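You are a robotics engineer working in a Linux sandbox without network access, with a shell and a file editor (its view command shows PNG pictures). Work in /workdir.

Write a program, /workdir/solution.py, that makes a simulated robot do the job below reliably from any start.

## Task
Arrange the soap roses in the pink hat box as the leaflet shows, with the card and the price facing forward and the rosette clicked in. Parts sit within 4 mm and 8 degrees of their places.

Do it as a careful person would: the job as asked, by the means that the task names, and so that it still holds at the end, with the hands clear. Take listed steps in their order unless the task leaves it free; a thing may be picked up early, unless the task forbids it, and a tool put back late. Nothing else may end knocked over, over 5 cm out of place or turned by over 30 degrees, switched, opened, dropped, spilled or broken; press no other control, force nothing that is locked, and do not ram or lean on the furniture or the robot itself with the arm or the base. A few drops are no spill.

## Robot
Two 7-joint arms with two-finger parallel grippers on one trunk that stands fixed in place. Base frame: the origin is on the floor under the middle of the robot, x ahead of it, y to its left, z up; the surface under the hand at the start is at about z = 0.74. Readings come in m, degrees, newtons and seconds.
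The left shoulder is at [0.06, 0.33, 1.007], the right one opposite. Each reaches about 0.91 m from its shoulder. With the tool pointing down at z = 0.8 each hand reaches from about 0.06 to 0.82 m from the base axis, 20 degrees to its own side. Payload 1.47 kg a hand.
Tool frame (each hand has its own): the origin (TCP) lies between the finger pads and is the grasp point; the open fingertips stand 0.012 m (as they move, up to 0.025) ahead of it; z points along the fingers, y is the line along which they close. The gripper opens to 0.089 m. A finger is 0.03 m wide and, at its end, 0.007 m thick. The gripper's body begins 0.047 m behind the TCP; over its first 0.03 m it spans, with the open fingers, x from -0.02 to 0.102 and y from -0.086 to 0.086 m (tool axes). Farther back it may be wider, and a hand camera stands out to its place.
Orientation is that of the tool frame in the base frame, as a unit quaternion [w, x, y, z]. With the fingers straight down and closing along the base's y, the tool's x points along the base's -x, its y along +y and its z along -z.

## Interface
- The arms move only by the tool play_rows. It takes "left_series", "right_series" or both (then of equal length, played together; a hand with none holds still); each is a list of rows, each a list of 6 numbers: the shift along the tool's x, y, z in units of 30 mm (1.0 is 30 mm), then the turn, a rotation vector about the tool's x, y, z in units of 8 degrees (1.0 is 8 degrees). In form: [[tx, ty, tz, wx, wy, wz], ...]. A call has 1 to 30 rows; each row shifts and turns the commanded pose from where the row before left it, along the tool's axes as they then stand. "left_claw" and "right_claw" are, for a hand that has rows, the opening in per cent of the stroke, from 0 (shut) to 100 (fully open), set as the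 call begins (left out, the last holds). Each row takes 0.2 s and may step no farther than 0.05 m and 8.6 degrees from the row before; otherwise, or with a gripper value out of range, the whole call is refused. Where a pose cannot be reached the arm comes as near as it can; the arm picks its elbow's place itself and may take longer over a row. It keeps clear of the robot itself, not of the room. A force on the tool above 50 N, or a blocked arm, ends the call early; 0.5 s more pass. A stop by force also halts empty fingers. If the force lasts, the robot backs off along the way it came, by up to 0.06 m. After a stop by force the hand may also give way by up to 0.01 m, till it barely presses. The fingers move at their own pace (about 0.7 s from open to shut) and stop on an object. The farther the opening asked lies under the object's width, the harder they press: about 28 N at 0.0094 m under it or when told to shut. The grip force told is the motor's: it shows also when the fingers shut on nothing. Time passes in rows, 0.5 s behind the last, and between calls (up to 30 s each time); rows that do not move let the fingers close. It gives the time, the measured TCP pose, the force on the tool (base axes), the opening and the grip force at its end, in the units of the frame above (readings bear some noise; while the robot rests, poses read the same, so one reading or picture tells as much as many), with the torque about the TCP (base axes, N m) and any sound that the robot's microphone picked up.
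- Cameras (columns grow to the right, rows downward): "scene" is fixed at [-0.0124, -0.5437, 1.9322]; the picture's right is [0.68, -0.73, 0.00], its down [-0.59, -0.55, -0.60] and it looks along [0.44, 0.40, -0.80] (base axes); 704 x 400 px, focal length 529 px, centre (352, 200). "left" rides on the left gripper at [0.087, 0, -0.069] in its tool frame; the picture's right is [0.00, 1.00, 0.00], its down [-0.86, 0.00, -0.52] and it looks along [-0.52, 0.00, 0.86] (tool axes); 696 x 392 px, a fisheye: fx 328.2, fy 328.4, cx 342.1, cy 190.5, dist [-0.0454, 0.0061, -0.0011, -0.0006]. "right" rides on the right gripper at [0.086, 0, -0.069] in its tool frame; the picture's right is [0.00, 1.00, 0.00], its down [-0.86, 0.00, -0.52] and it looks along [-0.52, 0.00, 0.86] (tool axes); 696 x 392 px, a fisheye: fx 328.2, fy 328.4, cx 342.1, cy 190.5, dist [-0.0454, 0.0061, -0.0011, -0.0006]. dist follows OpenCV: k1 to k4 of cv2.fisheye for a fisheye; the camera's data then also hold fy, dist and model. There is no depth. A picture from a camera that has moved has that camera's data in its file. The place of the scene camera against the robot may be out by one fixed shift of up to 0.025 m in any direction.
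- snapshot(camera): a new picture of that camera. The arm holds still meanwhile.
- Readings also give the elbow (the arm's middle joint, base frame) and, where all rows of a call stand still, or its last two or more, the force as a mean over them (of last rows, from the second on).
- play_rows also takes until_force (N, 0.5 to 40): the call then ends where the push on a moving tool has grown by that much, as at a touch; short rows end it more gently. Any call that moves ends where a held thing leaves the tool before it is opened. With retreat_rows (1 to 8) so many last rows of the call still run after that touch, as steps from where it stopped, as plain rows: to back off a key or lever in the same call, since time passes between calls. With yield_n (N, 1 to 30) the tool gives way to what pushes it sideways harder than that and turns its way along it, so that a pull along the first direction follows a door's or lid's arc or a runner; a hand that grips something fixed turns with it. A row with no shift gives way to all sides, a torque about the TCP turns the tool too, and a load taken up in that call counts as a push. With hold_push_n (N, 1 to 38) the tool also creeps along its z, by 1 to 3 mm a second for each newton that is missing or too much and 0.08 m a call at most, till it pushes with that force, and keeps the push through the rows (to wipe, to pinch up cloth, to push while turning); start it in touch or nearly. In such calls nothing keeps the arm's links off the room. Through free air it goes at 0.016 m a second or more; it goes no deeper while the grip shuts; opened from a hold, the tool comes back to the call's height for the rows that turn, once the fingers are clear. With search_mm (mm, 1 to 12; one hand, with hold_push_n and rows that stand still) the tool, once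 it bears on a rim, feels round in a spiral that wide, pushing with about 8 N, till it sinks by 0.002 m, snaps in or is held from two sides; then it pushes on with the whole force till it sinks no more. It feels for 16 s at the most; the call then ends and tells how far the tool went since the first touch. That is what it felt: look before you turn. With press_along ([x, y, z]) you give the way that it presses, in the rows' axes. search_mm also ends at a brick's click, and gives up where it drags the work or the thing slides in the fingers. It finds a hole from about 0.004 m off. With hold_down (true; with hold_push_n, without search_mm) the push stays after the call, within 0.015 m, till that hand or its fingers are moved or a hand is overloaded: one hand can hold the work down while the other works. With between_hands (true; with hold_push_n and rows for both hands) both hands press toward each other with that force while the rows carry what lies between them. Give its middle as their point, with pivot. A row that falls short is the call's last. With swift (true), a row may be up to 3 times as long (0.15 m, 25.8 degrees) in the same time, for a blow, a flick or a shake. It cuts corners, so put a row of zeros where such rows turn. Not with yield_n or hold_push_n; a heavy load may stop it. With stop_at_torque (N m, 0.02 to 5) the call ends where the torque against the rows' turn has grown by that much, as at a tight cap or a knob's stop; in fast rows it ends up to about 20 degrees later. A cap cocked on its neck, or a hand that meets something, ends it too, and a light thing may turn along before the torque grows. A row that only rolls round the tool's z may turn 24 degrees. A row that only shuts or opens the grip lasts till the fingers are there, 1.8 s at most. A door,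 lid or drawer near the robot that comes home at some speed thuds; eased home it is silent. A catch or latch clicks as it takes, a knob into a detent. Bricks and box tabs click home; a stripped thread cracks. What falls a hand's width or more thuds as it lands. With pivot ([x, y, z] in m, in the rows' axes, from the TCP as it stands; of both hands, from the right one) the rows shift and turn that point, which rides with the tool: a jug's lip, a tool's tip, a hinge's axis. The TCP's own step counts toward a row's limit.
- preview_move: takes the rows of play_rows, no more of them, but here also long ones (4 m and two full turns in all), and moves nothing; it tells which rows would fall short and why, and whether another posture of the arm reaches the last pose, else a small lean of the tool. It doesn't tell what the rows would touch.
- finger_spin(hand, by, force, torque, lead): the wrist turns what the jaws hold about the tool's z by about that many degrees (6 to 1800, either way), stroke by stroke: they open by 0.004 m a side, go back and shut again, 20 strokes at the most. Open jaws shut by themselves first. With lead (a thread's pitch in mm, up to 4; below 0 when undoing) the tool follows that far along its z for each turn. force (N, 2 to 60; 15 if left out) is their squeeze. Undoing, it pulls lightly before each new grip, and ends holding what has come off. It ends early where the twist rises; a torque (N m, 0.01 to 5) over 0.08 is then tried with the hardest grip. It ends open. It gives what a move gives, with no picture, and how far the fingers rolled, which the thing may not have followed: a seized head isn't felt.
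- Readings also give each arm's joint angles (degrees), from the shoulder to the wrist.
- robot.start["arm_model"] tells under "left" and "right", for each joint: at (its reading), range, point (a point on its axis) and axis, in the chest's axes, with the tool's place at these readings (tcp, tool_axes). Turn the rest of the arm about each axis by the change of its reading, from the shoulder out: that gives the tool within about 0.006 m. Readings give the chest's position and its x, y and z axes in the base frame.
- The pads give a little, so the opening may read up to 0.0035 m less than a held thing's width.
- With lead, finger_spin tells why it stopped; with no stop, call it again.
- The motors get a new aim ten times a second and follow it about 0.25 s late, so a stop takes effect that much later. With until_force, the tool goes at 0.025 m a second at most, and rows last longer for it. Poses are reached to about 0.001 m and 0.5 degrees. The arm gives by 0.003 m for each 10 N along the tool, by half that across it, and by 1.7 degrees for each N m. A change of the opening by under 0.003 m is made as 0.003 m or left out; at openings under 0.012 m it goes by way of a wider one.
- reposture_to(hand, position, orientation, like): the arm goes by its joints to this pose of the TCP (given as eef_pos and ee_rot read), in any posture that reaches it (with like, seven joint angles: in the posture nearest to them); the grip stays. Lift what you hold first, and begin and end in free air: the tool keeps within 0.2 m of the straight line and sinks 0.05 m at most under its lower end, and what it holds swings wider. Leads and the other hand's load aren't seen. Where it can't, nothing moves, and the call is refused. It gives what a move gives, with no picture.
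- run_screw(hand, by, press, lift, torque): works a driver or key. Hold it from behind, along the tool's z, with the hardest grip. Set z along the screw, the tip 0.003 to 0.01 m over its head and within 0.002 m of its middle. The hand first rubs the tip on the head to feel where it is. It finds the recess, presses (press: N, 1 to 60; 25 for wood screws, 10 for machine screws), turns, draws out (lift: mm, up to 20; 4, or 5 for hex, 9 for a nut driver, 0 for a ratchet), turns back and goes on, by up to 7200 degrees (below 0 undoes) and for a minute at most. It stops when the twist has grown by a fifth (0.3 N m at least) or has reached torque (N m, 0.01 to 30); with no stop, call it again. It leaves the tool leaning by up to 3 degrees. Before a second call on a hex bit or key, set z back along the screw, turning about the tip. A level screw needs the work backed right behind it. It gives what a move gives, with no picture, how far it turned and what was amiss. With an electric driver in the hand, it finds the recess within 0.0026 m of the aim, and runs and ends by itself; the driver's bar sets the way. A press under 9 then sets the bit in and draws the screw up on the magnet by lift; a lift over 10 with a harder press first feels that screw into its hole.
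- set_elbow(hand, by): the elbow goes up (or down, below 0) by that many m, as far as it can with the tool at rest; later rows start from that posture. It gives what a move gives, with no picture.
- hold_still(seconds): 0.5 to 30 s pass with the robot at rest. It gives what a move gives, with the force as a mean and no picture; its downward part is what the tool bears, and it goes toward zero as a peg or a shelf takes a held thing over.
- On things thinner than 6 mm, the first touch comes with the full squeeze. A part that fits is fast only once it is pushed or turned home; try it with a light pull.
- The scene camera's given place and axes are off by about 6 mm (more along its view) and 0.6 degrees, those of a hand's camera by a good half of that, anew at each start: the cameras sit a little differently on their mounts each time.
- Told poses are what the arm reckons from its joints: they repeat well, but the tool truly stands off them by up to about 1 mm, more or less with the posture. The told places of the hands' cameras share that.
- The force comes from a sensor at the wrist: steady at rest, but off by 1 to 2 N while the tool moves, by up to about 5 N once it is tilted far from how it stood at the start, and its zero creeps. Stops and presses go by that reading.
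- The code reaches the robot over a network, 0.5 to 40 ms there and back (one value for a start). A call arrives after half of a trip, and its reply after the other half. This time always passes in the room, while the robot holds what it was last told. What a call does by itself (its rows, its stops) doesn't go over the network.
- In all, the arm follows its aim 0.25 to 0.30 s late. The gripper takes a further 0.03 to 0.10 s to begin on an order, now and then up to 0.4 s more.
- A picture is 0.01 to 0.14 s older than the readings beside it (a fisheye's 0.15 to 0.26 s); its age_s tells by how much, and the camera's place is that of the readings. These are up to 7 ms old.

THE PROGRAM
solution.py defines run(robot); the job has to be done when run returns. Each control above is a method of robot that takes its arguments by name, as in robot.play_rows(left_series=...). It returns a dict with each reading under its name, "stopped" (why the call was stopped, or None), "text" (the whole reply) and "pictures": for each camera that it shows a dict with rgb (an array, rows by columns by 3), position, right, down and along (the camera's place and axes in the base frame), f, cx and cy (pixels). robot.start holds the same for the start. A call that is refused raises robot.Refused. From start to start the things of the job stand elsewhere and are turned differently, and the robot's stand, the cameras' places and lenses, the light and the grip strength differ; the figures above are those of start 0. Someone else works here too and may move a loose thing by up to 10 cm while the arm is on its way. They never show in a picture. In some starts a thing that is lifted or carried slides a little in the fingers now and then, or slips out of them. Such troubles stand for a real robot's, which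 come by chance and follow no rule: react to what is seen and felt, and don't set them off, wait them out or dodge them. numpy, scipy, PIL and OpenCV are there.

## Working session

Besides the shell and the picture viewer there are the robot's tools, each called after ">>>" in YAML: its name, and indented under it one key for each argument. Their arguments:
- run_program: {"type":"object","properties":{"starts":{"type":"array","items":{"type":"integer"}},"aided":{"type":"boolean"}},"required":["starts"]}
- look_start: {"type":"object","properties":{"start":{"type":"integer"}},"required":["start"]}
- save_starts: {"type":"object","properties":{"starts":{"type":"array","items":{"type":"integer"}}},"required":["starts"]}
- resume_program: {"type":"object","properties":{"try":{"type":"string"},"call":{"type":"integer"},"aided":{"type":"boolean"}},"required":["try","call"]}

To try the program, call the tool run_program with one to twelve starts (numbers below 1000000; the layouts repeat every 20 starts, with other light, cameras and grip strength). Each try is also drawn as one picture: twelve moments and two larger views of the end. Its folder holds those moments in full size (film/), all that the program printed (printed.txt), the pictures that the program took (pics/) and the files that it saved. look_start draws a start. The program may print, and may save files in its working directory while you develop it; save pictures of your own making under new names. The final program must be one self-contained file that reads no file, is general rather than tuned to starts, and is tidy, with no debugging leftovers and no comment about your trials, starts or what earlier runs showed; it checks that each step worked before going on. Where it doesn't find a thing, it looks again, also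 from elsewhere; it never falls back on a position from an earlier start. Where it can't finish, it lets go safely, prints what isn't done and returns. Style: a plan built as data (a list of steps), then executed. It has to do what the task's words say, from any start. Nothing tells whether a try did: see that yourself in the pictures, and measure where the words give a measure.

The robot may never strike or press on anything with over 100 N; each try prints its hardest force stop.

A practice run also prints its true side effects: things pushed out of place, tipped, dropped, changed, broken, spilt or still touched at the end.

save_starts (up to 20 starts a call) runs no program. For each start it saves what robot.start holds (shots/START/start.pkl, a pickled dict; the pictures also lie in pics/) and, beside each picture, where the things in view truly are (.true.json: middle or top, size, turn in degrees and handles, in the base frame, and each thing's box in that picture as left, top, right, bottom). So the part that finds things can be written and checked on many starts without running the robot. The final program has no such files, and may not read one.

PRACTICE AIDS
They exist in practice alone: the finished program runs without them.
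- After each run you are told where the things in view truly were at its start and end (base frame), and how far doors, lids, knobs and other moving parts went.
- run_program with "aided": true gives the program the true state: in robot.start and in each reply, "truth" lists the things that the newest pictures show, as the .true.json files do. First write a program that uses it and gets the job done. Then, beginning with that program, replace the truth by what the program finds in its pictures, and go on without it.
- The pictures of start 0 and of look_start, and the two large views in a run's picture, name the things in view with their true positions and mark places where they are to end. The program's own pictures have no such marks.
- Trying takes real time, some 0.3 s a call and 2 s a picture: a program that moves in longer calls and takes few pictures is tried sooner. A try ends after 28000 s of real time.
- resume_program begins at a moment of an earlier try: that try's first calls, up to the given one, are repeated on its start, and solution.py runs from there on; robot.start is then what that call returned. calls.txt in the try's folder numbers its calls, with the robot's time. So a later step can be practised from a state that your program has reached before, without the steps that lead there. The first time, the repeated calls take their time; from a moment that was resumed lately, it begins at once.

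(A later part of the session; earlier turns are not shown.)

```bash
cd /workdir; cat src/50_arm.py; cat t20.py
```

```text
# ---------------------------------------------------------------- the arms

class Mishap(Exception):
    """Something went wrong that looking again and another try may mend."""


class NoWay(Mishap):
    """An arm cannot get to a pose."""


def gripper_balls(width):
    pad, tip = width / 2, reach(width)
    finger = np.r_[balls(0.0035, [-0.0125, -0.004, 0.004, 0.0125], [pad + 0.0035], [tip - 0.0035, tip - 0.011]),
                   balls(0.0065, [-0.0095, 0, 0.0095], [pad + 0.0065], tip - np.array([0.018, 0.028, 0.038])),
                   balls(0.012, [0], [pad + 0.014], [tip - 0.05]), balls(0.012, [0], [pad + 0.04], [tip - 0.07])]
    return np.r_[finger, finger * [1, -1, 1, 1], balls(0.028, [0], [-0.028, 0, 0.028], [-0.075]),
                 balls(0.022, [0.055, 0.092], [0], [-0.08]), balls(0.025, [-0.038], [0], [-0.1]),
                 balls(0.043, [0], [0], [-0.12, -0.16, -0.2, -0.24])]


@cache
def vantages():
    """Directions to look along, and for each the tool's pose with the camera at the origin."""
    ways = np.concatenate([unit(ring(np.sin(a), n, -np.cos(a))) for a, n in zip(np.radians([0, 17, 33, 48, 63, 80]), [1, 6, 12, 12, 12, 12])])
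    aimed = frame(R=turn(X, -10)) @ inverse(CAMERA)
    return np.repeat(ways, 12, 0), np.concatenate([frame(R=axes(way, Y + 0.1 * X)) @ spins(12) @ aimed for way in ways])


@dataclass
class Move:
    """A way for the tool: its poses, the joint angles at the first, how awkward it is and which option it was."""
    poses: np.ndarray
    q: np.ndarray
    cost: float
    option: int


class Arm:
    def __init__(self, robot, name, scene):
        self.robot, self.name, self.scene = robot, name, scene
        self.side = 1 if name == 'left' else -1
        self.kinematics = Kinematics(robot.start['arm_model'][name], np.array(robot.start['chest position']))
        self.camera = Camera()
        self.other = self.load = self.held_at = self.grip = None
        self.heard, self.touched, self.barred, self.trail = '', False, [], []
        self.read(robot.start)
        self.aim, self.asked = self.pose, STROKE
        self.rest = frame([0.3, 0.44 * self.side, 1.08], axes(-Z, X))

    @property
    def pads(self):
        return self.pose @ frame((reach(self.width) - 0.008) * Z)

    def read(self, reply):
        w, *v = reply[self.name + '_ee_rot']
        self.pose = frame(reply[self.name + '_eef_pos'] + self.camera.shift, Rotation.from_quat([*v, w]).as_matrix())
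        self.q = np.radians(reply[self.name + '_joint angles'])
        self.width, self.force = reply[self.name + '_grip_width'], np.array(reply[self.name + '_wrist_force'])
        self.heard += str(reply.get('heard') or '')
        if self.load:
            self.load.pose = self.pose @ self.held_at

    def correct(self, shift):
        """From now on this much is added to the arm's told positions."""
        self.aim = self.pose = shifted(self.pose, shift - self.camera.shift)
        self.camera.shift = shift

    def note(self, reply):
        """Takes in the reply to a call; gives why the call was stopped, if it was."""
        stopped = reply.get('stopped') or ''
        for arm in (self.other, self):
            arm.read(reply)
        for arm in (self, self.other):
            if arm.load and ('left the tool' in stopped or arm.width < arm.grip.feels[0]):
                self.aim = self.pose
                raise Mishap(f'the {arm.lose().name} slipped out of the fingers')
        return stopped

    @contextmanager
    def as_if(self, move):
        """Lets plans be made as if the arm stood where the move begins."""
        def stand(pose, q):
            self.pose, self.q, self.load.pose = pose, q, pose @ self.held_at

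        real = self.pose, self.q
        stand(move.poses[0], move.q)
        yield
        stand(*real)

    def hold(self, thing, grip):
        self.load, self.grip, self.held_at, thing.held = thing, grip, inverse(self.pose) @ thing.pose, grip.part

    def lose(self):
        thing, self.load = self.load, None
        thing.held = ''
        self.scene.forget(thing)
        return thing

    # ---- clearance

    def balls(self):
        """Spheres that fill the gripper and its load, in the tool frame."""
        load = [part.balls(self.held_at) for part in SOLIDS[self.load.kind]] if self.load else []
        return np.concatenate([gripper_balls(self.width), *load])

    def links(self, q):
        """Points in the elbow's housing and along the forearm."""
        _, directions, joints = self.kinematics.forward(q)
        share = np.linspace(0, 1, 7)[:, None]
        elbow = joints[:, None, 3] + directions[:, None, 3] * [[-0.055], [0.055]]
        return np.concatenate([joints[:, None, 2], elbow, joints[:, None, 3] * (1 - share) + joints[:, None, 4] * share, joints[:, None, 6]], 1)

    def distance(self, points, ignore=()):
        """How far the points are from the bench's things and the other arm."""
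        flat, other = points.reshape(-1, 3), self.other
        spheres = np.r_[carry_balls(other.pose, gripper_balls(other.width)), np.c_[other.links(other.q[None])[0], [0.055] * 11]]
        gaps = self.scene.distance(flat, (*ignore, self.load))
        near = np.flatnonzero(cdist(flat, spheres[::8, :3]).min(1) < (0 if other in ignore else 0.25))
        gaps[near] = np.minimum(gaps[near], (cdist(flat[near], spheres[:, :3]) - spheres[:, 3]).min(1, initial=1))
        return gaps.reshape(points.shape[:-1])

    def clearance(self, poses, spheres, ignore=()):
        """The room round the spheres at each pose; the gripper's bulk also stays above the wooden racks."""
        points = carry(poses, spheres[:, :3])
        gaps = np.minimum(self.distance(points, ignore), points[..., 2] - TABLE - RACKS * (spheres[:, 2] < -0.03))
        return (gaps - spheres[:, 3]).min(1)

    def link_clearance(self, q, ignore=()):
        return self.distance(self.links(q), ignore).min(1) - 0.05

    # ---- planning

    def choose(self, paths, costs, needs, near=None, ignore=()):
        """The least awkward of the paths that the arm can follow; needs gives each pose's spheres and least clearance."""
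        near = self.q if near is None else near
        for pose in self.barred:
            costs = costs + 5 * ((norm(paths[:, 0, :3, 3] - pose[:3, 3]) < 0.04) & (apart(paths[:, 0], pose) < 25))
        order = np.argsort(costs)[:min(700, np.isfinite(costs).sum())]
        if not len(order):
            return None
        room = np.min([self.clearance(paths[order, k], spheres, ignore) - least for k, (spheres, least) in enumerate(needs)], 0)
        costs = costs.copy()
        costs[order] += 1.5 * ramp(room, 0.008, 0)
        order = sorted(order[room > 0], key=costs.__getitem__)
        best = None
        for batch in (order[k:k + 60] for k in range(0, len(order), 60)):
            if best and best.cost < costs[batch[0]] + 0.6:
                break
            first, reached = self.kinematics.solve(paths[batch, 0])
            batch, first = np.array(batch)[reached], first[reached]
            if not len(batch):
                continue
            q, strain = first, 0
            for poses in paths[batch].swapaxes(0, 1):
                q, reached = self.kinematics.follow(poses, q, steps=8)
                ends = ramp(np.minimum(q - self.kinematics.low, self.kinematics.high - q), 0.3, 0).sum(1)
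                strain = np.maximum(strain, np.where(reached & (self.link_clearance(q, ignore) > 0.005), ends, np.inf))
            total = costs[batch] + strain + 0.15 * np.abs(first - near).max(1) + 0.3 * np.abs(first[:, 2])
            k = total.argmin()
            if total[k] < (best.cost if best else np.inf):
                best = Move(paths[batch[k]], first[k], total[k], batch[k])
        return best

    def sweep(self, start, end):
        """The joint angles and the tool's poses on the straight way between two postures."""
        q = np.linspace(start, end, 3 + int(np.abs(end - start).max() / 0.06))
        return q, self.kinematics.forward(q)[0]

    def route(self, goal):
        """The shortest list of postures that leads to the goal through free air."""
        spheres = self.balls()

        def room(start, end):
            q, poses = self.sweep(start, end)
            return np.minimum(self.clearance(poses, spheres), self.link_clearance(q) + 0.01)

        def above(q):
            pose = self.kinematics.forward(q[None])[0][0]
            back = unit((self.kinematics.shoulder - pose[:3, 3]) * [1, 1, 0])
            away = unit((pose[:3, 3] - self.other.pose[:3, 3]) * [1, 1, 0])
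            lifts = [0.06 * Z, 0.14 * Z, 0.08 * Z + 0.06 * back, 0.16 * Z + 0.12 * back, -0.1 * pose[:3, 2],
                     0.1 * self.side * Y, 0.08 * away + 0.02 * Z]
            raised, reached = self.kinematics.follow(np.array([shifted(pose, lift) for lift in lifts]), np.tile(q, (len(lifts), 1)))
            return [[]] + [[q] for q in raised[reached]]

        least = min(0.018, room(self.q, self.q)[0] - 0.001, room(goal, goal)[0] - 0.001)
        if room(self.q, goal).min() > least:
            return [goal]
        between = self.kinematics.solve([shifted(self.rest, [0.05, -self.side * y, 0.04]) for y in (0, 0.2)])[0]
        between[:, 6] = (self.q[6] + goal[6]) / 2
        ways = [[self.q, *a, *b, *c, goal] for a, b, c in itertools.product(above(self.q), [[], *between[:, None]], above(goal))]
        ways += [[self.q, *self.trail[:k + 1], goal] for k in range(len(self.trail))]
        clear = {}
        for way in sorted(ways[1:], key=lambda way: (norm(np.diff(way, axis=0)) + 0.2).sum()):
            for leg in zip(way, way[1:]):
                key = np.r_[leg].tobytes()
                if key not in clear:
                    clear[key] = room(*leg).min() > least
                if not clear[key]:
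                    break
            else:
                return way[1:]
        return None

    # ---- moving

    def play(self, poses, guard=None):
        """Takes the tool through the poses, a row each and till a touch if guarded; gives why it was stopped, if it was."""
        for part in np.array_split(poses, -(-len(poses) // 30)):
            steps = inverse(np.r_[[self.aim], part[:-1]]) @ part
            rows = np.c_[steps[:, :3, 3] / 0.03, np.degrees(Rotation.from_matrix(steps[:, :3, :3]).as_rotvec()) / 8]
            options = {'until_force': guard} if guard else {}
            stopped = self.note(self.robot.play_rows(**{self.name + '_series': rows.tolist()}, **options))
            # Rows start from the commanded pose. The measured one stands for it, unless the tool may be pressing on something.
            self.aim = part[-1] if guard and not stopped else self.pose
            if stopped:
                break
        self.touched = bool(stopped)
        return stopped

    def reposture(self, pose, q):
        x, y, z, w = Rotation.from_matrix(pose[:3, :3]).as_quat().tolist()
        stopped = self.note(self.robot.reposture_to(hand=self.name, position=(pose[:3, 3] - self.camera.shift).tolist(),
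                                                    orientation=[w, x, y, z], like=np.degrees(q).tolist()))
        self.aim = self.pose
        return stopped

    def swing(self, goal, pose=None):
        """Goes straight by the joints, in short pieces and by rows where that is refused; tells whether it kept to that way."""
        self.trail = [self.q, *self.trail[:5]]
        q, poses = self.sweep(self.q, goal)
        rows = np.max([norm(np.diff(poses[:, :3, 3], axis=0)) / 0.04, apart(poses[1:], poses[:-1]) / 7,
                       np.abs(np.diff(q, axis=0)).max(1) / 0.12], 0)
        rows = np.r_[0, np.cumsum(rows + 1e-6)]
        shares = np.interp(np.linspace(0, rows[-1], 2 + int(rows[-1]))[1:], rows, np.linspace(0, 1, len(q)))
        q = self.q + shares[:, None] * (goal - self.q)
        poses = self.kinematics.forward(q)[0]
        poses[-1] = poses[-1] if pose is None else pose
        for piece in np.array_split(np.arange(len(q)), -(-len(q) // 11)):
            try:
                stopped = self.reposture(poses[piece[-1]], q[piece[-1]])
            except self.robot.Refused:
                stopped = self.play(poses[piece])
            if stopped:
                raise Mishap(f'the {self.name} arm was stopped on its way: {stopped}')
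            if np.abs(self.q - q[piece[-1]]).max() > 0.7 or norm(self.pose[:3, 3] - poses[piece[-1], :3, 3]) > 0.006:
                return False
        return apart(self.pose, poses[-1]) < 3

    def travel(self, move):
        """Takes the tool through free air to where the move begins."""
        pose = move.poses[0]
        if norm(pose[:3, 3] - self.aim[:3, 3]) < 0.025 and apart(pose, self.aim) < 15 and np.abs(move.q - self.q).max() < 1:
            self.slide(pose)
            return
        self.barred.append(pose)
        for _ in range(2):
            if not (way := self.route(move.q)):
                break
            if all(self.swing(q, pose if q is way[-1] else None) for q in way):
                self.barred.pop()
                return
        raise NoWay(f'the {self.name} arm found no free way')

    def attain(self, plan, purpose):
        """Goes to where the planned move begins; plans anew if there is no way to there."""
        for _ in range(6):
            if move := plan():
                with suppress(NoWay):
                    self.travel(move)
                    return move
        raise Mishap(f'the {self.name} hand has no room to {purpose}')

    def go(self, pose):
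        q, reached = self.kinematics.solve(pose)
        if not reached[0]:
            raise Mishap(f'the {self.name} arm cannot reach a pose')
        self.travel(Move(pose[None], q[0], 0, 0))

    def park(self):
        if norm(self.pose[:3, 3] - self.rest[:3, 3]) > 0.01:
            self.go(self.rest)

    def slide(self, target, guard=None, pace=0.025):
        """Moves the tool straight, so far a row and till a touch if guarded; gives how far short of the target it ends."""
        step = inverse(self.aim) @ target
        step = np.r_[step[:3, 3], Rotation.from_matrix(step[:3, :3]).as_rotvec()]
        count = min(1 + int(max(norm(step[:3]) / pace, np.degrees(norm(step[3:])) / 7)), 30)
        self.play(self.aim @ nudges(np.linspace(0, 1, count + 1)[1:, None] * step), guard)
        return norm(self.pose[:3, 3] - target[:3, 3])

    def probe(self, target, guard=5.0):
        """Slides so slowly that a touch does not shift the load in the fingers."""
        return self.slide(target, guard, pace=0.001)

    def claw(self, width):
        if width != self.asked:
            self.asked = width
            self.note(self.robot.play_rows(**{self.name + '_series': [[0] * 6], self.name + '_claw': 100 * width / STROKE}))

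    def let_go(self):
        thing, self.load = self.load, None
        if thing is not self.other.load:
            thing.held = ''
        self.claw(self.grip.loose)

    def look(self):
        self.note(self.robot.hold_still(seconds=0.5))
        return Picture(self.robot.snapshot(camera=self.name)['pictures'][self.name], self.camera, self.width)

    def view(self, target, wishes, like=None, ignore=(), distance=0.17):
        """A picture of the target, taken as nearly along one of the wished directions as may be."""
        pose, q = (like.poses[0], like.q) if like else (self.pose, self.q)
        ways, tools = vantages()
        ranges = np.repeat([distance, distance + 0.05], len(ways))
        ways = np.r_[ways, ways]
        tools = shifted(np.r_[tools, tools], target - ranges[:, None] * ways)
        hidden = self.distance(target - np.arange(0.035, 0.15, 0.012)[:, None] * ways[:, None], ignore).min(1)
        costs = (angle(ways[:, None], np.array(wishes)).min(1) / 22) ** 2 + apart(tools, pose) / 100 \
            + 10 * (ranges - distance) + 3 * ramp(hidden, 0.012, 0) + np.maximum(-tools[:, 0, 2], 0)
        if norm(self.other.pose[:3, 3] - target) < 0.15:
            wrists = tools[:, 1, 3] - 0.2 * tools[:, 1, 2]
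            costs += 4 * ramp(self.side * (wrists - target[1]), 0.1, -0.02)
        self.attain(lambda: self.choose(tools[:, None], costs, [(self.balls(), 0.015)], q), 'look')
        return self.look()
from t10 import *
class R: start=log(20)['start']
def mkjob(box,skip=(),riser=0):
    job=Job(R,[s.place for s in PLAN if s.place]); job.box=Thing('box',box); job.scene.things=[job.box]
    job.scene.things.append(Thing('riser',box@ON_KEY.pose@frame(R=turn(Z,riser)),place=ON_KEY))
    for p in job.places[1:]:
        if p not in skip: job.scene.things.append(Thing(p.kind,job.seat_of(p),p.colour,place=p))
    return job
if __name__=='__main__':
    import time
    P=surveys('026_start79')[-1]
    job=mkjob(frame([0.6251,0.0525,.81],turn(Z,177.7)),[IN_POCKET,IN_TUBE]+IN_RISER[:2]+IN_RISER[3:],0); t=time.time()
    print(job.track_box(sorted(P,key=lambda p:norm(p.eye-job.box.at))[:4]),job.box.at,azimuth(job.box.pose[:3,0]),time.time()-t)
    P=surveys('026_start77')[-1]
    job=mkjob(frame([0.632,0.026,.81],turn(Z,167)),[IN_FOAM[9],IN_TUBE,IN_RISER[0]])
    print(job.track_box(sorted(P,key=lambda p:norm(p.eye-job.box.at))[:4]),job.box.at,azimuth(job.box.pose[:3,0]))
    print(job.take_stock(P),[(t.name,t.at,t.pose[:3,2],t.score) for t in job.scene.things if not t.place])
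    job.scene.learn_heights(P)
    job.scene.things=[t for t in job.scene.things if t.place or t.colour!='cream']
    t=Thing('rose',frame([0.524,0.033,0.753],axes(heading(113)*.966-.259*Z,Z)),'cream'); 
    for u in (heading(113),heading(-67)):
        t.pose=frame([0.524,0.033,0.753],axes(u*.966-.259*Z,Z)); job.scene.things.append(t)
        r=job.plan_transfer(IN_FOAM[9],[t]); print(r and (r.arm.name,r.grip.part,r.cost,r.move.poses[2][:3,2]))
        job.scene.things.pop()
    for s in range(20,40):
        L,P,box,ris=calibrated(s,globals(),('survey',)); out=[]
        job=Job(R,[s.place for s in PLAN if s.place]); job.box=Thing('box',box); job.scene.things=[job.box]
        for d,a in (([.06,-.05,0],25),([-.03,.08,0],-28)):
            job.box.pose=frame(box[:3,3]+d,turn(Z,a)@box[:3,:3]); ok=job.track_box(sorted(P,key=lambda p:norm(p.eye-job.box.at))[:4]); out.append((ok,round(norm(job.box.at-box[:3,3])*1000),round(apart(job.box.pose,box))))
        job.box.pose=box; print(s,out,job.take_stock(P),'%.2f'%min(t.score for t in job.scene.things if t.score))
```

```bash
cd /workdir; cat src/30_find.py src/32_loose.py src/40_scene.py
```

```text
# ---------------------------------------------------------------- finding things

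def level_grid(centre, half, step):
    offsets = np.arange(-round(half / step), round(half / step) + 1) * step
    return centre + offsets[:, None, None] * X + offsets[None, :, None] * Y


def table_grid(z, step):
    x, y = np.arange(0.17, 0.95, step), np.arange(-0.62, 0.62, step)
    return x[:, None, None] * X + y[None, :, None] * Y + z * Z


def disc(radius, hollow=-1.0):
    """A round mask; its measures are in cells."""
    n = int(np.ceil(radius))
    r = np.hypot(*np.mgrid[-n:n + 1, -n:n + 1])
    return ((r <= radius) & (r > hollow)).astype(np.uint8)


def spread(image, mask):
    return cv2.filter2D(image.astype(np.float32), -1, mask / mask.sum())


def gather(image, offsets, step):
    """For each cell the sum of the image's values at these offsets from it."""
    return sum(np.roll(image, -cell, (0, 1)) for cell in np.round(offsets[:, :2] / step).astype(int))


def peaks(score, least, gap):
    """The cells where the score is highest within so many cells, best first."""
    cells = np.argwhere((score >= cv2.dilate(score, disc(gap))) & (score > least))
    kept = []
    for cell in sorted(cells.tolist(), key=lambda c: -score[c[0], c[1]]):
        if all(np.hypot(cell[0] - k[0], cell[1] - k[1]) > gap for k in kept):
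            kept.append(tuple(cell))
    return kept


def vote(pictures, colour, points):
    """How well the points have this colour in the pictures that show them, near and steep views first."""
    total, weights = 0.0, 1e-3
    for picture in pictures:
        sight = picture.eye - points
        weight = (np.maximum(sight[..., 2], 0) * 0.3 / (sight ** 2).sum(-1)) ** 2
        total = total + weight * picture.read(picture.map(colour), points)
        weights = weights + weight * picture.read(picture.seen, points)
    return total / weights


def find_holes(picture, centre, half, colour='green'):
    """The pixels of the middles of the holes in a surface of this colour on the level of centre."""
    step = 0.0005
    points = level_grid(centre, half, step)
    light = picture.read(picture.tones, points)[..., 0].copy()
    surface = picture.read(picture.map(colour), points)
    around = cv2.morphologyEx(light, cv2.MORPH_CLOSE, disc(0.007 / step))
    around = np.minimum(around, spread(light * surface, disc(16, 12)) / (spread(surface, disc(16, 12)) + 1e-3) + 0.08)
    count, labels, stats, middles = cv2.connectedComponentsWithStats((light < around - 0.24).astype(np.uint8))
    rim = spread(surface, disc(0.0062 / step, 0.0045 / step))
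    found = []
    for (_, _, w, h, area), (j, i) in zip(stats[1:], middles[1:]):
        if 130 < area < 360 and area > 0.62 * w * h and max(w, h) < 1.35 * min(w, h) and rim[round(i), round(j)] > 0.8:
            found.append(points[0, 0] + step * (i * X + j * Y))
    return picture.project(np.reshape(found, (-1, 3)))


def pair_holes(picture, pixels, holes, within):
    """Which of the holes show at which of the pixels."""
    if not len(pixels):
        return np.zeros(0, int), pixels
    gaps = norm(np.cross(picture.rays(pixels)[None], (holes - picture.eye)[:, None]))
    near = gaps.min(1) < within
    return np.flatnonzero(near), pixels[gaps.argmin(1)[near]]


def ring_of_holes(spots, holes, pose, within):
    """The level pose near the given one that lays most of the holes on the spots, turned as little as may be."""
    radius, pitch = norm(holes[0]), 360 / len(holes)
    best, most = None, 0
    for a, b in itertools.permutations(spots[:24], 2):
        half = norm(b - a) / 2
        if 0.25 * radius < half < 0.97 * radius:
            centre = (a + b) / 2 + np.cross(Z, unit(b - a)) * np.sqrt(radius ** 2 - half ** 2)
            swing = wrap(azimuth(a - centre) - azimuth(pose[:3, 0]), pitch)
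            trial = frame(centre, turn(Z, azimuth(pose[:3, 0]) + swing))
            hits = ramp(norm(carry(trial, holes)[:, None] - spots[None]).min(1), 0.006, 0.002).sum()
            if hits > most and norm(centre - pose[:3, 3]) < within:
                best, most = trial, hits
    return best, most


def fit_holes(sightings, holes, pose, slack):
    """Refines a pose by the holes' pixels in each picture; slack tells how far it may give in each way."""
    pairs = []
    for within in (0.008, 0.003):
        pairs = [(p, *pair_holes(p, pixels, carry(pose, holes), within)) for p, pixels in sightings]

        def misfit(x):
            placed = carry(nudged(pose, x * slack), holes)
            return np.concatenate([(p.project(placed[k]) - pixels).ravel() for p, k, pixels in pairs] + [0.4 * x])

        pose = nudged(pose, least_squares(misfit, np.zeros(6), loss='soft_l1').x * slack)
    return pose, sum(len(k) for _, k, _ in pairs)


def fit_ring(pictures, holes, pose, slack, within=0.03):
    """The pose of a ring of holes near the given pose and the number of sightings that bear it out."""
    sightings = [(p, find_holes(p, pose[:3, 3], norm(holes[0]) + within + 0.01)) for p in pictures]
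    trials = [ring_of_holes(p.on_level(pixels, pose[2, 3]), holes, pose, within) for p, pixels in sightings]
    best, most = max(trials, key=lambda trial: trial[1])
    return fit_holes(sightings, holes, best, slack) if most > 2.5 else (pose, 0)


def nearest_views(pictures, point, count):
    shown = [p for p in pictures if p.read(p.seen, point + ring(0.02, 6)).mean() > 0.8]
    return sorted(shown, key=lambda p: norm(p.eye - point))[:count]


def box_front(pictures, box):
    """Of the ten ways to lay the ring of holes, the one with the price's pocket and the socket in place."""
    scores, trials = [], [box @ frame(R=turn(Z, 36 * k)) for k in range(10)]
    for trial in trials:
        socket = carry(trial, SOCKET + np.r_[[0 * Z], ring(0.0065, 6)])
        dips = [np.median(light[1:]) - light[0] for p in pictures if p.read(p.seen, socket).min() > 0.9
                for light in [p.read(p.tones, socket)[:, 0]]]
        scores.append(vote(pictures, 'box', carry(trial, POCKET_TOP)).mean() + np.mean(np.clip(dips or [0], 0, 0.7)))
    return trials[int(np.argmax(scores))]


def find_box(pictures):
    points = table_grid(FOAM, 0.006)
    foam = vote(pictures, 'foam', points)
    score = spread(foam, disc(15, 10)) - spread(foam, disc(22, 18))
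    for cell in peaks(score, 0.2, 15)[:3]:
        views = nearest_views(pictures, points[cell], 4)
        if views:
            box, count = fit_ring(views, OUTER_HOLES, frame(points[cell]), [0.02, 0.02, 0.001, 0, 0, 0.3], 0.04)
            if count >= 6:
                return box_front(views, box)
    return None


def find_riser(pictures, box):
    points = table_grid(TABLE + RISER_HEIGHT + 0.004, 0.004)
    foam = vote(pictures, 'foam', points)
    score = spread(foam, disc(12, 4)) - spread(foam, disc(18, 15))
    score[norm((points - box[:3, 3])[..., :2]) < BOX_RADIUS + 0.03] = 0
    spots = [(points[cell], 0.03) for cell in peaks(score, 0.3, 12)[:3]] + [(carry(box, (RISER_HEIGHT + 0.006) * Z), 0.07)]
    for spot, within in spots:
        views = nearest_views(pictures, spot, 4)
        if views:
            riser, count = fit_ring(views, INNER_HOLES, frame(spot), [0.02, 0.02, 0.01, 0.05, 0.05, 0.3], within)
            if count >= 4:
                return riser
    return None


def calibrate(camera, pictures, box):
    """Learns how a camera sits on its mount from the box's holes; gives where it sees the box, if the pictures agree."""
    sightings = [(p, find_holes(p, box[:3, 3], 0.1)) for p in pictures]
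    slack = np.r_[0.02, 0.02, 0.003, 0, 0, 0.2, [0.008] * 3, [0.015] * 3]
    x = np.zeros(12)
    for within in (0.015, 0.004):
        holes = carry(nudged(box, x * slack), OUTER_HOLES)
        pairs = [(p, *pair_holes(p, pixels, holes, within)) for p, pixels in sightings]

        def misfit(x):
            placed, offset = carry(nudged(box, x * slack), OUTER_HOLES), nudged(np.eye(4), (x * slack)[6:])
            return np.concatenate([(p.project(placed[k], p.told @ offset) - pixels).ravel()
                                   for p, k, pixels in pairs] + [x])

        x = least_squares(misfit, x, loss='soft_l1').x
        camera.offset = nudged(np.eye(4), (x * slack)[6:])
    agree = sum(len(k) >= 5 for _, k, _ in pairs) >= 4 and np.std(misfit(x)[:-12]) < 1
    return nudged(box, x * slack)[:3, 3] if agree else None
def emptiness(pictures, points):
    """0 to 1: how surely some picture shows the bare table through the points."""
    best = np.zeros(points.shape[:-1], np.float32)
    for picture in pictures:
        sight = points - picture.eye
        behind = picture.eye + sight * ((TABLE - picture.eye[2]) / np.minimum(sight[..., 2:], -1e-3))
        on_table = (behind[..., 0] > 0.2) & (behind[..., 0] < 0.98) & (np.abs(behind[..., 1] + 0.1) < 0.69)
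        best = np.maximum(best, picture.read(picture.bare, points) * on_table)
    return best


def blobs(pictures, colour, z, radius):
    """The middles of round patches of this colour at this height, with their scores."""
    step = 0.004
    points = table_grid(z, step)
    shade = vote(pictures, colour, points)
    score = spread(shade, disc(0.7 * radius / step)) - 0.8 * spread(shade, disc(1.6 * radius / step, 1.25 * radius / step))
    return [(points[cell], score[cell]) for cell in peaks(score, 0.3, 1.2 * radius / step)]


def head_near(pictures, colour, guess):
    """The middle of a rose's head near the guess, at whatever height, and how well the pictures agree on it."""
    steps = np.arange(-0.021, 0.022, 0.003)
    points = grid(guess[0] + steps, guess[1] + steps, TABLE + np.arange(0.016, 0.1, 0.003))
    scores = []
    for picture in pictures:
        radius, shade = 0.018 * picture.focal[0] / norm(guess - picture.eye), picture.map(colour)
        inside = spread(np.maximum(shade, 0.6 * picture.map('stem')), disc(0.9 * radius))
        scores.append(picture.read(inside - 0.6 * spread(shade, disc(1.4 * radius, 1.1 * radius)), points))
    best = np.argmax(np.sum(scores, 0) - 0.08 * ramp(np.abs(points[:, 2] - TABLE - 0.02), 0, 0.02))
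    return points[best], np.median(np.array(scores)[:, best])


def stem_from(pictures, head):
    """The pose of the rose with this head that shows most stem, and how much."""
    ways = sphere(5000)
    ways = ways[head[2] + 0.062 * ways[:, 2] > TABLE]
    stems = head + np.r_[0.022:0.063:0.004, 0.069, 0.074][:, None] * ways[:, None]
    scores = []
    for picture in pictures:
        shade = picture.map('stem')
        ridges = picture.read(cv2.GaussianBlur(shade, (0, 0), 1.0) - cv2.morphologyEx(shade, cv2.MORPH_OPEN, disc(10)), stems)
        scores.append(ridges[:, :-2].mean(1) - 0.15 * ridges[:, -2:].mean(1))
    best = np.sum(scores, 0).argmax()
    return frame(head + 0.025 * ways[best], axes(ways[best], Z + 1e-3 * X)), np.median(np.array(scores)[:, best])


def lying_rose(pictures, colour, guess):
    head, roundness = head_near(pictures, colour, guess)
    pose, stem = stem_from(pictures, head)
    free = 0.5 + 0.5 * emptiness(pictures, head + ring(0.035, 12)).mean()
    return Thing('rose', pose, colour, max(roundness, 0) * ramp(stem, 0.05, 0.5) * free)


def find_roses(pictures, colour):
    guesses = []
    for head, _ in blobs(pictures, colour, TABLE + 0.022, 0.019) + blobs(pictures, colour, TABLE + 0.05, 0.019):
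        if all(norm((head - other)[:2]) > 0.015 for other in guesses):
            guesses.append(head)
    found = [lying_rose(views, colour, head) for head in guesses if (views := nearest_views(pictures, head, 4))]
    for head, score in blobs(pictures, colour, TABLE + 0.075, 0.019):
        inside, beside, under = [emptiness(pictures, head + ring(r, 12, z)).mean() for r, z in ((0.01, 0), (0.03, 0), (0.014, -0.036))]
        found.append(Thing('rose', frame(head - 0.026 * Z, axes(-Z, X)), colour, (score + 1 - inside) / 2 * beside * under))
    return found


def find_rosette(pictures):
    found = []
    for middle, score in blobs(pictures, 'satin', TABLE + 0.02, 0.023):
        score *= vote(pictures, 'pink', middle + ring(0.012, 12)).mean() * emptiness(pictures, middle + ring(0.04, 12)).mean()
        if score > 0.2 and (views := nearest_views(pictures, middle, 4)):
            score *= 1 - 0.8 * ramp(stem_from(views, middle)[1], 0.2, 0.5)
        found.append(Thing('rosette', frame(middle + 0.022 * Z, axes(X, -Z)), score=score))
    return found


def find_sheets(pictures, kind, z, width):
    """The upright sheets of paper with this width and their middle at this height."""
    step = 0.0025
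    points, fronts = table_grid(z, step), heading(np.arange(90, 270, 10.0))
    shade, cells = vote(pictures, 'paper', points), level_grid(0, width, step)
    scores = []
    for front in fronts:
        ahead, aside = np.abs(cells @ front), np.abs(cells @ np.cross(Z, front)) / width
        scores.append(spread(shade, (ahead < 0.002) & (aside < 0.45))
                      - spread(shade, (np.abs(ahead - 0.01) < 0.003) & (aside < 0.45))
                      - spread(shade, (ahead < 0.002) & (np.abs(aside - 0.72) < 0.15)) / 2)
    best, way = np.max(scores, 0), np.argmax(scores, 0)
    found = []
    for cell in peaks(best, 0.25, 0.02 / step):
        pose = frame(points[cell], axes(-Z, fronts[way[cell]]))
        face = grid([0], np.array([-0.35, 0, 0.35]) * width, [-0.008, 0, 0.008])
        beside = np.r_[face + 0.02 * X, face - 0.02 * X, face - 0.035 * Z]
        score = best[cell] * emptiness(pictures, carry(pose, beside)).mean() ** 2
        found.append(Thing(kind, pose, score=score * vote(pictures, 'paper', carry(pose, face)).mean()))
    return found


def find_boards(pictures, standing):
    """The bodies of the wooden boards, found by their holes and by the things that stand in them."""
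    step = 0.002
    points = table_grid(TABLE + RACKS - 0.002, step)
    spots = cv2.dilate(vote(pictures, 'hole', points).astype(np.float32), disc(1))
    for thing in standing:
        spots = np.maximum(spots, ramp(norm((points - thing.at)[..., :2]), 0.01, 0.003))
    bodies = []
    for holes, parts in BOARDS:
        turns = [turn(Z, degrees) for degrees in range(-15, 16)]
        scores = (gather(spots, holes @ R.T, step) for R in turns)
        best, cell, k = max((score.max(), score.argmax(), k) for k, score in enumerate(scores))
        if best > 0.4 * len(holes):
            pose = frame(np.r_[points.reshape(-1, 3)[cell, :2], TABLE], turns[k])
            bodies += [Solid(pose @ part.pose, part.half) for part in parts]
            spots = spots * (bodies[-len(parts)].distance(points) > RACKS)
    return bodies
# ---------------------------------------------------------------- the bench

CELL, FAR = 0.006, 0.08


class Scene:
    """The known things, and the heights of all the rest on the bench."""

    def __init__(self):
        self.things, self.boards, self.wall = [], [], 0.585
        self.floor = table_grid(TABLE, CELL)
        self.set_heights(np.clip(1.8 * (self.floor[..., 0] - 0.76), 0.13, 0.3))

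    def forget(self, thing):
        self.things = [other for other in self.things if other is not thing or other.kind == 'box']

    def set_heights(self, heights):
        free = np.arange(68) * CELL >= (heights * (self.floor[..., 0] > 0.25))[..., None]
        self.field = ((ndimage.distance_transform_edt(free) - 0.5) * CELL).astype(np.float32)

    def learn_heights(self, pictures):
        """Finds the wall on the left and carves away what shows bare table; tall things are taken to lean back like the leaflet."""
        across = np.arange(0.5, 0.7, 0.002)
        wood = vote(pictures, 'warm', grid(np.arange(0.3, 0.7, 0.02), across, [TABLE])).reshape(-1, len(across)).mean(0)
        self.wall = across[np.cumsum(wood - 0.5).argmax()]
        solid = emptiness(pictures, self.floor + 0.008 * Z) < 0.7
        for part in [part for thing in self.things for part in thing.solids]:
            solid &= part.distance(self.floor + (part.pose[2, 3] - TABLE) * Z) > 0.014
        solid &= (self.floor[..., 0] > 0.25) & (self.floor[..., 1] < self.wall - 0.03)
        solid = ndimage.binary_opening(solid, np.ones((3, 3)))
        labels, count = ndimage.label(solid)
        heights = np.zeros(solid.shape)
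        for z in np.arange(0.016, 0.2, 0.008):
            heights[solid] = z
            solid[solid] = emptiness(pictures, self.floor[solid] + z * Z) < 0.7
        heights = ndimage.grey_closing(np.minimum(heights, 0.11), 5)
        for label in np.unique(labels[solid]):
            if (solid & (labels == label)).sum() > 30:
                behind = np.cumsum(np.maximum.accumulate(labels == label, 0), 0) * CELL
                heights = np.maximum(heights, np.minimum(1.8 * behind, 0.3))
                if behind.any(0).sum() * CELL > 0.3:
                    slope = 1.8 * (behind.max(1, keepdims=True) + CELL)
                    heights = np.where(behind > 0, np.minimum(heights, slope), heights)
        self.set_heights(heights)

    def distance(self, points, ignore=()):
        """How far each point is from everything but the ignored things, as far as that is near."""
        cells = (points - self.floor[0, 0]).T / CELL
        gaps = np.min([ndimage.map_coordinates(self.field, cells, order=1, mode='nearest'),
                       points[:, 2] - TABLE, self.wall - points[:, 1]], 0)
        for part in self.boards + [part for thing in self.things if thing not in ignore for part in thing.solids]:
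            near = np.flatnonzero(cdist(points, part.pose[None, :3, 3])[:, 0] < norm(np.array(part.half)) + FAR)
            gaps[near] = np.minimum(gaps[near], part.distance(points[near]))
        return gaps
```

```bash
cd /workdir; cat src/20_pic.py src/25_fit.py; cat dev/hooks.py
```

```text
# ---------------------------------------------------------------- pictures

def ramp(x, low, high):
    """0 at low, 1 at high, straight in between."""
    return np.clip((x - low) / (high - low), 0, 1)


def band(x, low, high, soft):
    return ramp(x, low - soft, low + soft) * ramp(x, high + soft, high - soft)


# Each takes a pixel's brightness, red and blue (logarithms, the wood's being 0) and gives 0 to 1.
COLOURS = {
    'wood': lambda l, r, b: band(r + 0.5 * b + 0.08 * l, -0.06, 0.15, 0.02) * band(b, -0.3, 0.15, 0.02) * ramp(l, -1.7, -1.4),
    'warm': lambda l, r, b: ramp(b, 0.2, 0.0),
    'green': lambda l, r, b: ramp(-r - 0.5 * np.maximum(b, 0), 0.12, 0.42) * ramp(b, 0.3, 0.2),
    'stem': lambda l, r, b: ramp(-r, 0.12, 0.42) * ramp(-b, 0.01, 0.11),
    'foam': lambda l, r, b: ramp(-r, 0.3, 0.45) * band(b, -0.1, 0.2, 0.04),
    'cream': lambda l, r, b: ramp(0.4 * b - r - 0.11 * l, 0.1, 0.16) * band(r, -0.33, 0.04, 0.03) * band(b, -0.1, 0.4, 0.04),
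    'pink': lambda l, r, b: ramp(b, 0.2, 0.45) * ramp(r, 0.1, 0.3) * ramp(r - b, 0.45, 0.2),
    'red': lambda l, r, b: ramp(r, 0.35, 0.7) * ramp(r - b, 0.2, 0.45) * ramp(b, 0.0, 0.15),
    'satin': lambda l, r, b: ramp(b, 0.15, 0.4) * ramp(r + b, 0.35, 0.75),
    'paper': lambda l, r, b: ramp(b, 0.08, 0.2) * ramp(r - b, 0.5, 0.3) * ramp(l, -1.3, -1.0),
    'white': lambda l, r, b: ramp(b - r, 0.07, 0.16) * ramp(r + b, 0.34, 0.24) * ramp(r + b, -0.16, -0.08) * ramp(l, -1.3, -1.0),
    'hole': lambda l, r, b: ramp(cv2.morphologyEx(l, cv2.MORPH_BLACKHAT, disc(7)), 0.25, 0.7) * ramp(r, -0.2, -0.1),
    'dark': lambda l, r, b: ramp(l, -0.95, -1.25) * ramp(r + 0.11 * l, 0, -0.06),
    'box': lambda l, r, b: band(r, -0.07, 0.3, 0.05) * band(b, 0.2, 0.48, 0.05),
}


class Camera:
    """What is learnt about a hand's camera: how it sits on its mount, how far its arm's readings are off, how it shows the wood."""

    def __init__(self):
        self.offset, self.shift = np.eye(4), np.zeros(3)
        self.wood = None


class Picture:
    """A fisheye picture with its place, and maps of how well each pixel fits the job's colours."""

    def __init__(self, data, camera, opening):
        self.rgb, self.camera, self.opening = data['rgb'], camera, opening
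        self.maps, self.screen = {}, None
        told = np.column_stack([data['right'], data['down'], data['along']])
        self.told = frame(data['position'], Rotation.from_matrix(told).as_matrix())
        self.focal, self.centre = np.array([data['f'], data['fy']]), np.array([data['cx'], data['cy']])
        self.lens = np.r_[data['dist'][::-1], 1]
        self.size = np.array(self.rgb.shape[1::-1])

    @property
    def pose(self):
        return shifted(self.told, self.camera.shift) @ self.camera.offset

    @property
    def eye(self):
        return self.pose[:3, 3]

    def project(self, points, pose=None):
        pose = self.pose if pose is None else pose
        v = (points - pose[:3, 3]) @ pose[:3, :3]
        r = np.hypot(v[..., 0], v[..., 1]) + 1e-12
        theta = np.minimum(np.arctan2(r, v[..., 2]), 1.6)
        return v[..., :2] * (theta * np.polyval(self.lens, theta ** 2) / r)[..., None] * self.focal + self.centre

    def rays(self, pixels):
        xy = (np.asarray(pixels, float) - self.centre) / self.focal
        r = theta = norm(xy) + 1e-12
        for _ in range(6):
            theta = r / np.polyval(self.lens, np.minimum(theta, 1.6) ** 2)
        v = np.concatenate([xy * (np.sin(theta) / r)[..., None], np.cos(theta)[..., None]], -1)
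        return v @ self.pose[:3, :3].T

    def on_level(self, pixels, z):
        rays = self.rays(pixels)
        return self.eye + rays * ((z - self.eye[2]) / np.minimum(rays[..., 2], -1e-3))[..., None]

    def hides(self, points):
        """Which of the points lie behind the screen, a drum as wide as the box, given by the middle of its top."""
        sight, off = self.eye - points, (self.screen - points)[..., :2]
        below = (self.screen[2] - points[..., 2]) / np.maximum(sight[..., 2], 1e-3)
        share = np.clip((off * sight[..., :2]).sum(-1) / (norm(sight[..., :2]) ** 2 + 1e-9), 0, below)
        return (below > 0) & (norm(off - share[..., None] * sight[..., :2]) < BOX_RADIUS)

    def behind(self, screen):
        picture = copy(self)
        picture.screen = screen
        return picture

    def read(self, image, points):
        """The image's values where the points show; 0 outside of it and behind the screen."""
        pixels = self.project(points).astype(np.float32).reshape(-1, 2)
        if self.screen is not None:
            pixels[self.hides(points).ravel()] = -9
        count = len(pixels)
        if not count:
            return np.zeros(points.shape[:-1] + image.shape[2:])
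        pixels = np.resize(pixels, (-(-count // 500), 500, 2))
        values = cv2.remap(image, pixels, None, cv2.INTER_LINEAR)
        return values.reshape(-1, *image.shape[2:])[:count].reshape(*points.shape[:-1], *image.shape[2:])

    @property
    def raw_tones(self):
        """Per pixel the logarithms of brightness, red over green and blue over green."""
        r, g, b = np.log(cv2.GaussianBlur(self.rgb.astype(np.float32), (0, 0), 0.8) + 6).transpose(2, 0, 1)
        return np.dstack([np.maximum(np.maximum(r, g), b), r - g, b - g])

    @property
    def tones(self):
        return self.raw_tones - self.camera.wood

    @cached_property
    def seen(self):
        """1 where the pixel shows the room, 0 at the own fingers and the picture's edges."""
        seen = np.zeros(self.rgb.shape[:2], np.float32)
        cv2.circle(seen, tuple(self.centre.astype(int).tolist()), 325, 1.0, -1)
        seen[:3], seen[-32:] = 0, 0
        for block in finger_blocks(self.opening):
            corners = self.project(grid(*block), CAMERA @ self.camera.offset)
            cv2.fillConvexPoly(seen, cv2.convexHull(corners.astype(np.int32)), 0.0)
        return cv2.erode(seen, np.ones((11, 11)))

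    @cached_property
    def bare(self):
        """1 where nothing but wood shows."""
        return cv2.GaussianBlur(self.map('wood'), (0, 0), 1.2)

    def map(self, colour):
        if colour not in self.maps:
            self.maps[colour] = (255 * COLOURS[colour](*self.tones.transpose(2, 0, 1)) * self.seen).astype(np.uint8)
        return self.maps[colour] / np.float32(255)


def learn_wood(camera, pictures):
    """Takes the commonest colour on the table as the camera's reference."""
    table = grid(np.arange(0.25, 0.75, 0.01), np.arange(-0.45, 0.55, 0.01), [TABLE])
    tones = np.concatenate([p.read(p.raw_tones, table) for p in pictures])
    tones = tones[tones[:, 0] > np.log(60)]
    wood = np.median(tones, 0)
    for _ in range(4):
        wood = np.median(tones[norm(tones[:, 1:] - wood[1:]) < 0.12], 0)
    camera.wood = wood.astype(np.float32)
# ---------------------------------------------------------------- fitting shapes to pictures

class Patch:
    """The part of a picture around a point, as a pinhole camera aimed at it would show it, with its rows along a given way."""

    def __init__(self, picture, centre, along, half, coats, step):
        self.picture, self.step, self.middle = picture, step, round(half / step)
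        self.depth = norm(centre - picture.eye)
        view = frame(picture.eye, axes(centre - picture.eye, along))
        self.view = inverse(view)
        self.points = carry(view, level_grid(self.depth * Z, half, step).swapaxes(0, 1))
        self.shown = [self.shade(coat.colour) for coat in coats]
        self.other = [(1 - shown) * (1 - np.max([self.shade(c) for c in ('dark', *coat.hiding)], 0)) * self.read(picture.seen)
                      for coat, shown in zip(coats, self.shown)]
        self.gain = [shown - other for shown, other in zip(self.shown, self.other)]

    def read(self, image):
        return self.picture.read(image, self.points)

    def shade(self, colour):
        return {'post': self.pale_satin, 'line': self.lines}.get(colour, lambda: self.read(self.picture.map(colour)))()

    def lines(self):
        """Where a thin line of any colour runs along the rows."""
        light = np.sqrt(self.read(self.picture.rgb) / self.read(self.picture.rgb).mean(dtype=np.float32))
        light = cv2.GaussianBlur(light, (0, 0), 0.003 / self.step, sigmaY=0.0004 / self.step)
        above, below = [light - np.roll(light, round(by / self.step), 0) for by in (0.003, -0.003)]
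        return ramp(np.sqrt(np.maximum((above * below).sum(-1), 0)), 0.01, 0.14) * self.read(self.picture.seen)

    def pale_satin(self):
        satin, depth = self.shade('satin'), self.read(self.picture.tones)[..., 1:].sum(-1)
        usual = np.percentile(depth[satin > 0.9], 60) if (satin > 0.9).any() else 0
        pale = satin * ramp(depth, 0.93 * usual, 0.8 * usual).astype(np.float32)
        return cv2.morphologyEx(pale, cv2.MORPH_OPEN, disc(0.0015 / self.step))

    def project(self, poses, points):
        v = carry(self.view @ poses, points)
        return v[..., :2] / np.maximum(v[..., 2:], 0.01) * self.depth / self.step + self.middle

    def cover(self, image, poses, bodies):
        """For each pose the image's sum (mm^2) over what the bodies cover."""
        corners = [self.project(poses, body) for body in bodies]
        every = np.concatenate(corners, 1)
        low = np.clip(every.min(1) - 1, 0, len(image) - 1).astype(int)
        high = np.clip(every.max(1) + 2, low + 1, len(image)).astype(int)
        corners = [np.round((c - low[:, None]) * 16).astype(np.int32) for c in corners]
        sums = np.zeros(len(poses))
        for k, ((left, top), (right, bottom)) in enumerate(zip(low, high)):
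            mask = np.zeros((bottom - top, right - left), np.uint8)
            for c in corners:
                cv2.fillConvexPoly(mask, cv2.convexHull(c[k]), 1, shift=4)
            sums[k] = cv2.mean(image[top:bottom, left:right], mask)[0] * cv2.countNonZero(mask)
        return sums * (1000 * self.step) ** 2


def search(score, count, rounds, size=40):
    """The point near the origin with the highest score, by random trials that narrow down."""
    random = np.random.default_rng(0)
    weights = np.log(size // 4 + 0.5) - np.log(np.arange(1, size // 4 + 1))
    weights /= weights.sum()
    mean, covariance = np.zeros(count), np.eye(count)
    for _ in range(rounds):
        steps = random.standard_normal((size // 2, count)) @ np.linalg.cholesky(covariance).T
        steps = np.r_[steps, -steps]
        best = steps[np.argsort(-score(mean + steps))[:len(weights)]]
        mean = mean + weights @ best
        covariance = 0.5 * covariance + 0.5 * (best.T * weights) @ best + 1e-8 * np.eye(count)
    return mean


def nudges(x):
    T = np.tile(np.eye(4), (len(x), 1, 1))
    T[:, :3, :3], T[:, :3, 3] = Rotation.from_rotvec(x[:, 3:]).as_matrix(), x[:, :3]
    return T


class Sight:
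    """A shape and the parts of some pictures where it is expected."""

    def __init__(self, coats, pictures, pose, margin=0.02, step=0.0005):
        self.coats = coats
        corners = np.concatenate([body for coat in coats for body in coat.bodies])
        middle = (corners.min(0) + corners.max(0)) / 2
        half = norm(corners - middle).max() + margin
        self.patches = [Patch(picture, carry(pose, middle), pose[:3, 2], half, coats, step) for picture in pictures]

    def sums(self, layer, poses):
        return np.array([[patch.cover(image, poses, coat.bodies) for coat, image in zip(self.coats, getattr(patch, layer))]
                         for patch in self.patches])

    def score(self, poses):
        return np.array([coat.weight for coat in self.coats]) @ self.sums('gain', poses).sum(0)

    def fit(self, pose, slack, about=None, rounds=22):
        """The best pose near the given one; slack tells how far it may be off along and about the axes of a frame."""
        about = pose if about is None else about
        free, inner = np.diag(slack)[np.flatnonzero(slack)], inverse(about) @ pose
        x = search(lambda x: self.score(about @ nudges(x @ free) @ inner) - 2 * (x ** 2).sum(1), len(free), rounds)
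        return nudged(about, x @ free) @ inner

    def match(self, pose):
        """For each picture and coat, the share of its area in sight that has the right colour."""
        shown, other = self.sums('shown', pose[None])[..., 0], self.sums('other', pose[None])[..., 0]
        return (shown + 2) / (shown + other + 4)

# ================= dev hooks
import time, pickle, traceback, builtins, json
_tl=open('truth.txt','w')
np.set_printoptions(precision=4,suppress=True,linewidth=220)
DEV=dict(n=0,calls=0,t=0,t0=time.time(),truth=[],rt=0.0,job=None,pics=[],first=0)
_log=open('log.txt','w')
def say(*a):
    builtins.print('[%d %.0fs %.0fr]'%(DEV['calls'],DEV['t'],time.time()-DEV['t0']),*a,file=_log,flush=True)
def print(*a):
    say('!!',*a); builtins.print(DEV['calls'],*a)
class Spy:
    def __init__(s,r): s.r=r; s.start=r.start; s.Refused=r.Refused
    def __getattr__(s,k):
        def f(**a):
            t0=time.time()
            try: r=getattr(s.r,k)(**a)
            except s.Refused as e: say('REFUSED',k,str(e)[:100],{q:np.round(v,3).tolist() if q!='hand' else v for q,v in a.items() if 'series' not in q},DEV.get(a.get('hand'))); raise
            finally: DEV['calls']+=1; DEV['rt']+=time.time()-t0
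            DEV['t']=r.get('t',DEV['t'])
            for h in ('left','right'): DEV[h]=r.get(h+'_joint angles',DEV.get(h))
            if r.get('truth'): DEV['truth']=r['truth']; _tl.write(json.dumps([DEV['calls'],DEV['t'],r['truth']],default=list)+'\n'); _tl.flush()
            DEV['box']=next((t for t in r.get('truth') or [] if t['name']=='pink hat box'),DEV.get('box'))
            for q in r:
                if 'leant' in q: say('!! LEANT',q)
            if r.get('stopped') or r.get('heard'): say('  stop:',k,str(r.get('stopped')).split(': ')[-1][:40],r.get('heard'),r.get('left_wrist_force'),r.get('right_wrist_force'))
            return r
        return f
def _wrap(cls,name,after=None,before=None):
    f=getattr(cls,name)
    def g(s,*a,**k):
        if before: before(s,*a,**k)
        r=f(s,*a,**k)
        if after: after(s,r,*a,**k)
        return r
    setattr(cls,name,g)
def _overlay(S,pose):
    out=[]
    for p in S.patches:
        im=np.ascontiguousarray(p.picture.read(p.picture.rgb,p.points)[:,:,::-1]); g=np.clip(p.gain[0]*127+128,0,255).astype(np.uint8); two=[]
        for im in (np.clip(im*1.3,0,255).astype(np.uint8),cv2.cvtColor(g,cv2.COLOR_GRAY2BGR)):
            for coat,col in list(zip(S.coats,((255,255,0),(0,255,255),(255,0,0))))[::-1]:
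                for b in coat.bodies: cv2.polylines(im,[cv2.convexHull(np.round(p.project(pose[None],b)[0]*16).astype(np.int32))],True,col,1,cv2.LINE_AA,4)
            two.append(im)
        out.append(np.vstack(two))
    return np.hstack(out)
def _err(p):
    if not DEV['truth']: return ''
    t=min(DEV['truth'],key=lambda t:norm(np.array(t['centre'])-p)); return 'true-est %s %s'%(t['name'],((np.array(t['centre'])-p)*1000).round(1))
_wrap(Scene,'learn_heights',lambda s,r,*a: say('  wall',s.wall))
def _fit(s,r,pose,slack,about=None,rounds=22):
    if rounds<20: return
    d=inverse(pose)@r; DEV['n']+=1; name='fit_%04d_%d.jpg'%(DEV['calls'],DEV['n'])
    say('  fit',name,s.coats[-1].colour,'at',r[:3,3],'moved',(d[:3,3]*1000).round(1),np.degrees(Rotation.from_matrix(d[:3,:3]).as_rotvec()).round(1),'match',s.match(r).T.round(2).tolist(),_err(r[:3,3]))
    cv2.imwrite(name,_overlay(s,r))
    if DEV.get('keep'): pickle.dump(dict(pics=[_pic(p.picture) for p in s.patches],pose=r,start=pose,colours=[c.colour for c in s.coats]),open(name[:-4]+'.pkl','wb'))
def _pic(p):
    q=object.__new__(Picture); d={k:v for k,v in p.__dict__.items() if k in ('opening','told','focal','centre','lens','size')}
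    return dict(d,png=cv2.imencode('.png',p.rgb)[1],offset=p.camera.offset,wood=p.camera.wood)
_wrap(Sight,'fit',_fit)
def _slide(s,r,target,guard=None,pace=1):
    if r>0.002 or pace<.01: say('  slide',s.name,guard,'to',target[:3,3],'short %.1f'%(r*1000),'ang %.1f'%apart(s.pose,target))
_wrap(Arm,'slide',_slide)
_wrap(Arm,'claw',lambda s,r,w: abs(s.width-w)>.0006 and say('  claw',s.name,w,s.width))
def _swing(s,r,goal,pose=None):
    e=s.kinematics.forward(np.array([s.q,goal]))[2][:,3]
    if not r or norm(e[0]-e[1])>.12 or abs(s.q[6]-goal[6])>.7: say('  swing off',s.name,r,np.degrees(s.q-goal).round(),'elbow',(e[0]-e[1]).round(2),'q',np.degrees(s.q).round())
_wrap(Arm,'swing',_swing)
_wrap(Job,'plan_transfer',lambda s,r,place,things: say('PLAN',place.kind,place.colour,place.pose[:2,3],r and (r.thing.at,'up' if r.thing.upright else 'lying',r.arm.name,r.grip.part,r.grip.opened,round(r.cost,1))))
_wrap(Job,'measure_box',lambda s,r,*a,**k: say('  box',r[1:],((r[0][:3,3]-s.box.at)*1000).round(1),'%.2f'%wrap(azimuth(r[0][:3,0])-azimuth(s.box.pose[:3,0]))))
_wrap(Job,'take_stock',lambda s,r,*a,**k: say('STOCK',*['\n   %s %s %.2f %s'%(t.name,t.at.round(3),t.score,'^'*bool(t.upright)) for t in s.scene.things if not t.place]))
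_wrap(Job,'track_box',lambda s,r,*a,**k: say('  TRACK',r,s.box.at,'%.1f'%azimuth(s.box.pose[:3,0])))
_wrap(Job,'shows',lambda s,r,t,p: (not r or t.kind!='rose') and say('  shows',t.name,len(p),r,t.at))
_wrap(Job,'set_down',None,lambda s,arm: say('SETDOWN',arm.name,arm.load.name))
_wrap(Job,'feel_in',lambda s,r,arm,place,tool: say('  feel',r,'f',arm.force,'h %.1f'%((arm.pose[2,3]-tool[2,3])*1000)))
def _audit(s):
    if s.holder or not s.box or DEV.get('audited'): return
    DEV['audited']=1
    try:
        arm=s.nearest_arm(s.box.at); arm.other.park(); f,l=s.box.pose[:3,0],s.box.pose[:3,1]
        P=[arm.view(s.box.at+.06*Z+.04*f,[-.8*f+.3*l-Z],distance=.24),arm.view(s.box.at+.06*Z+.03*f,[-Z],distance=.26)]
        cv2.imwrite('audit.jpg',np.vstack([p.rgb[:,130:570,::-1] for p in P]))
        say('AUDIT box az %.0f'%azimuth(f))
    except Mishap as e: say('audit',e)
PLAN.insert(-1,Step(8.5,'audit',_audit))
_cal=calibrate
def calibrate(*a):
    r=_cal(*a); say('CAL',r,a[0].offset[:3,3]*1000); return r
_run=run
def run(robot):
    try: _run(Spy(robot))
    except Exception: print(traceback.format_exc())
    import resource; print('end: sim %.0f s, real %.0f s, of it robot %.0f s, %d MB'%(DEV['t'],time.time()-DEV['t0'],DEV['rt'],resource.getrusage(resource.RUSAGE_SELF).ru_maxrss//1024))
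```

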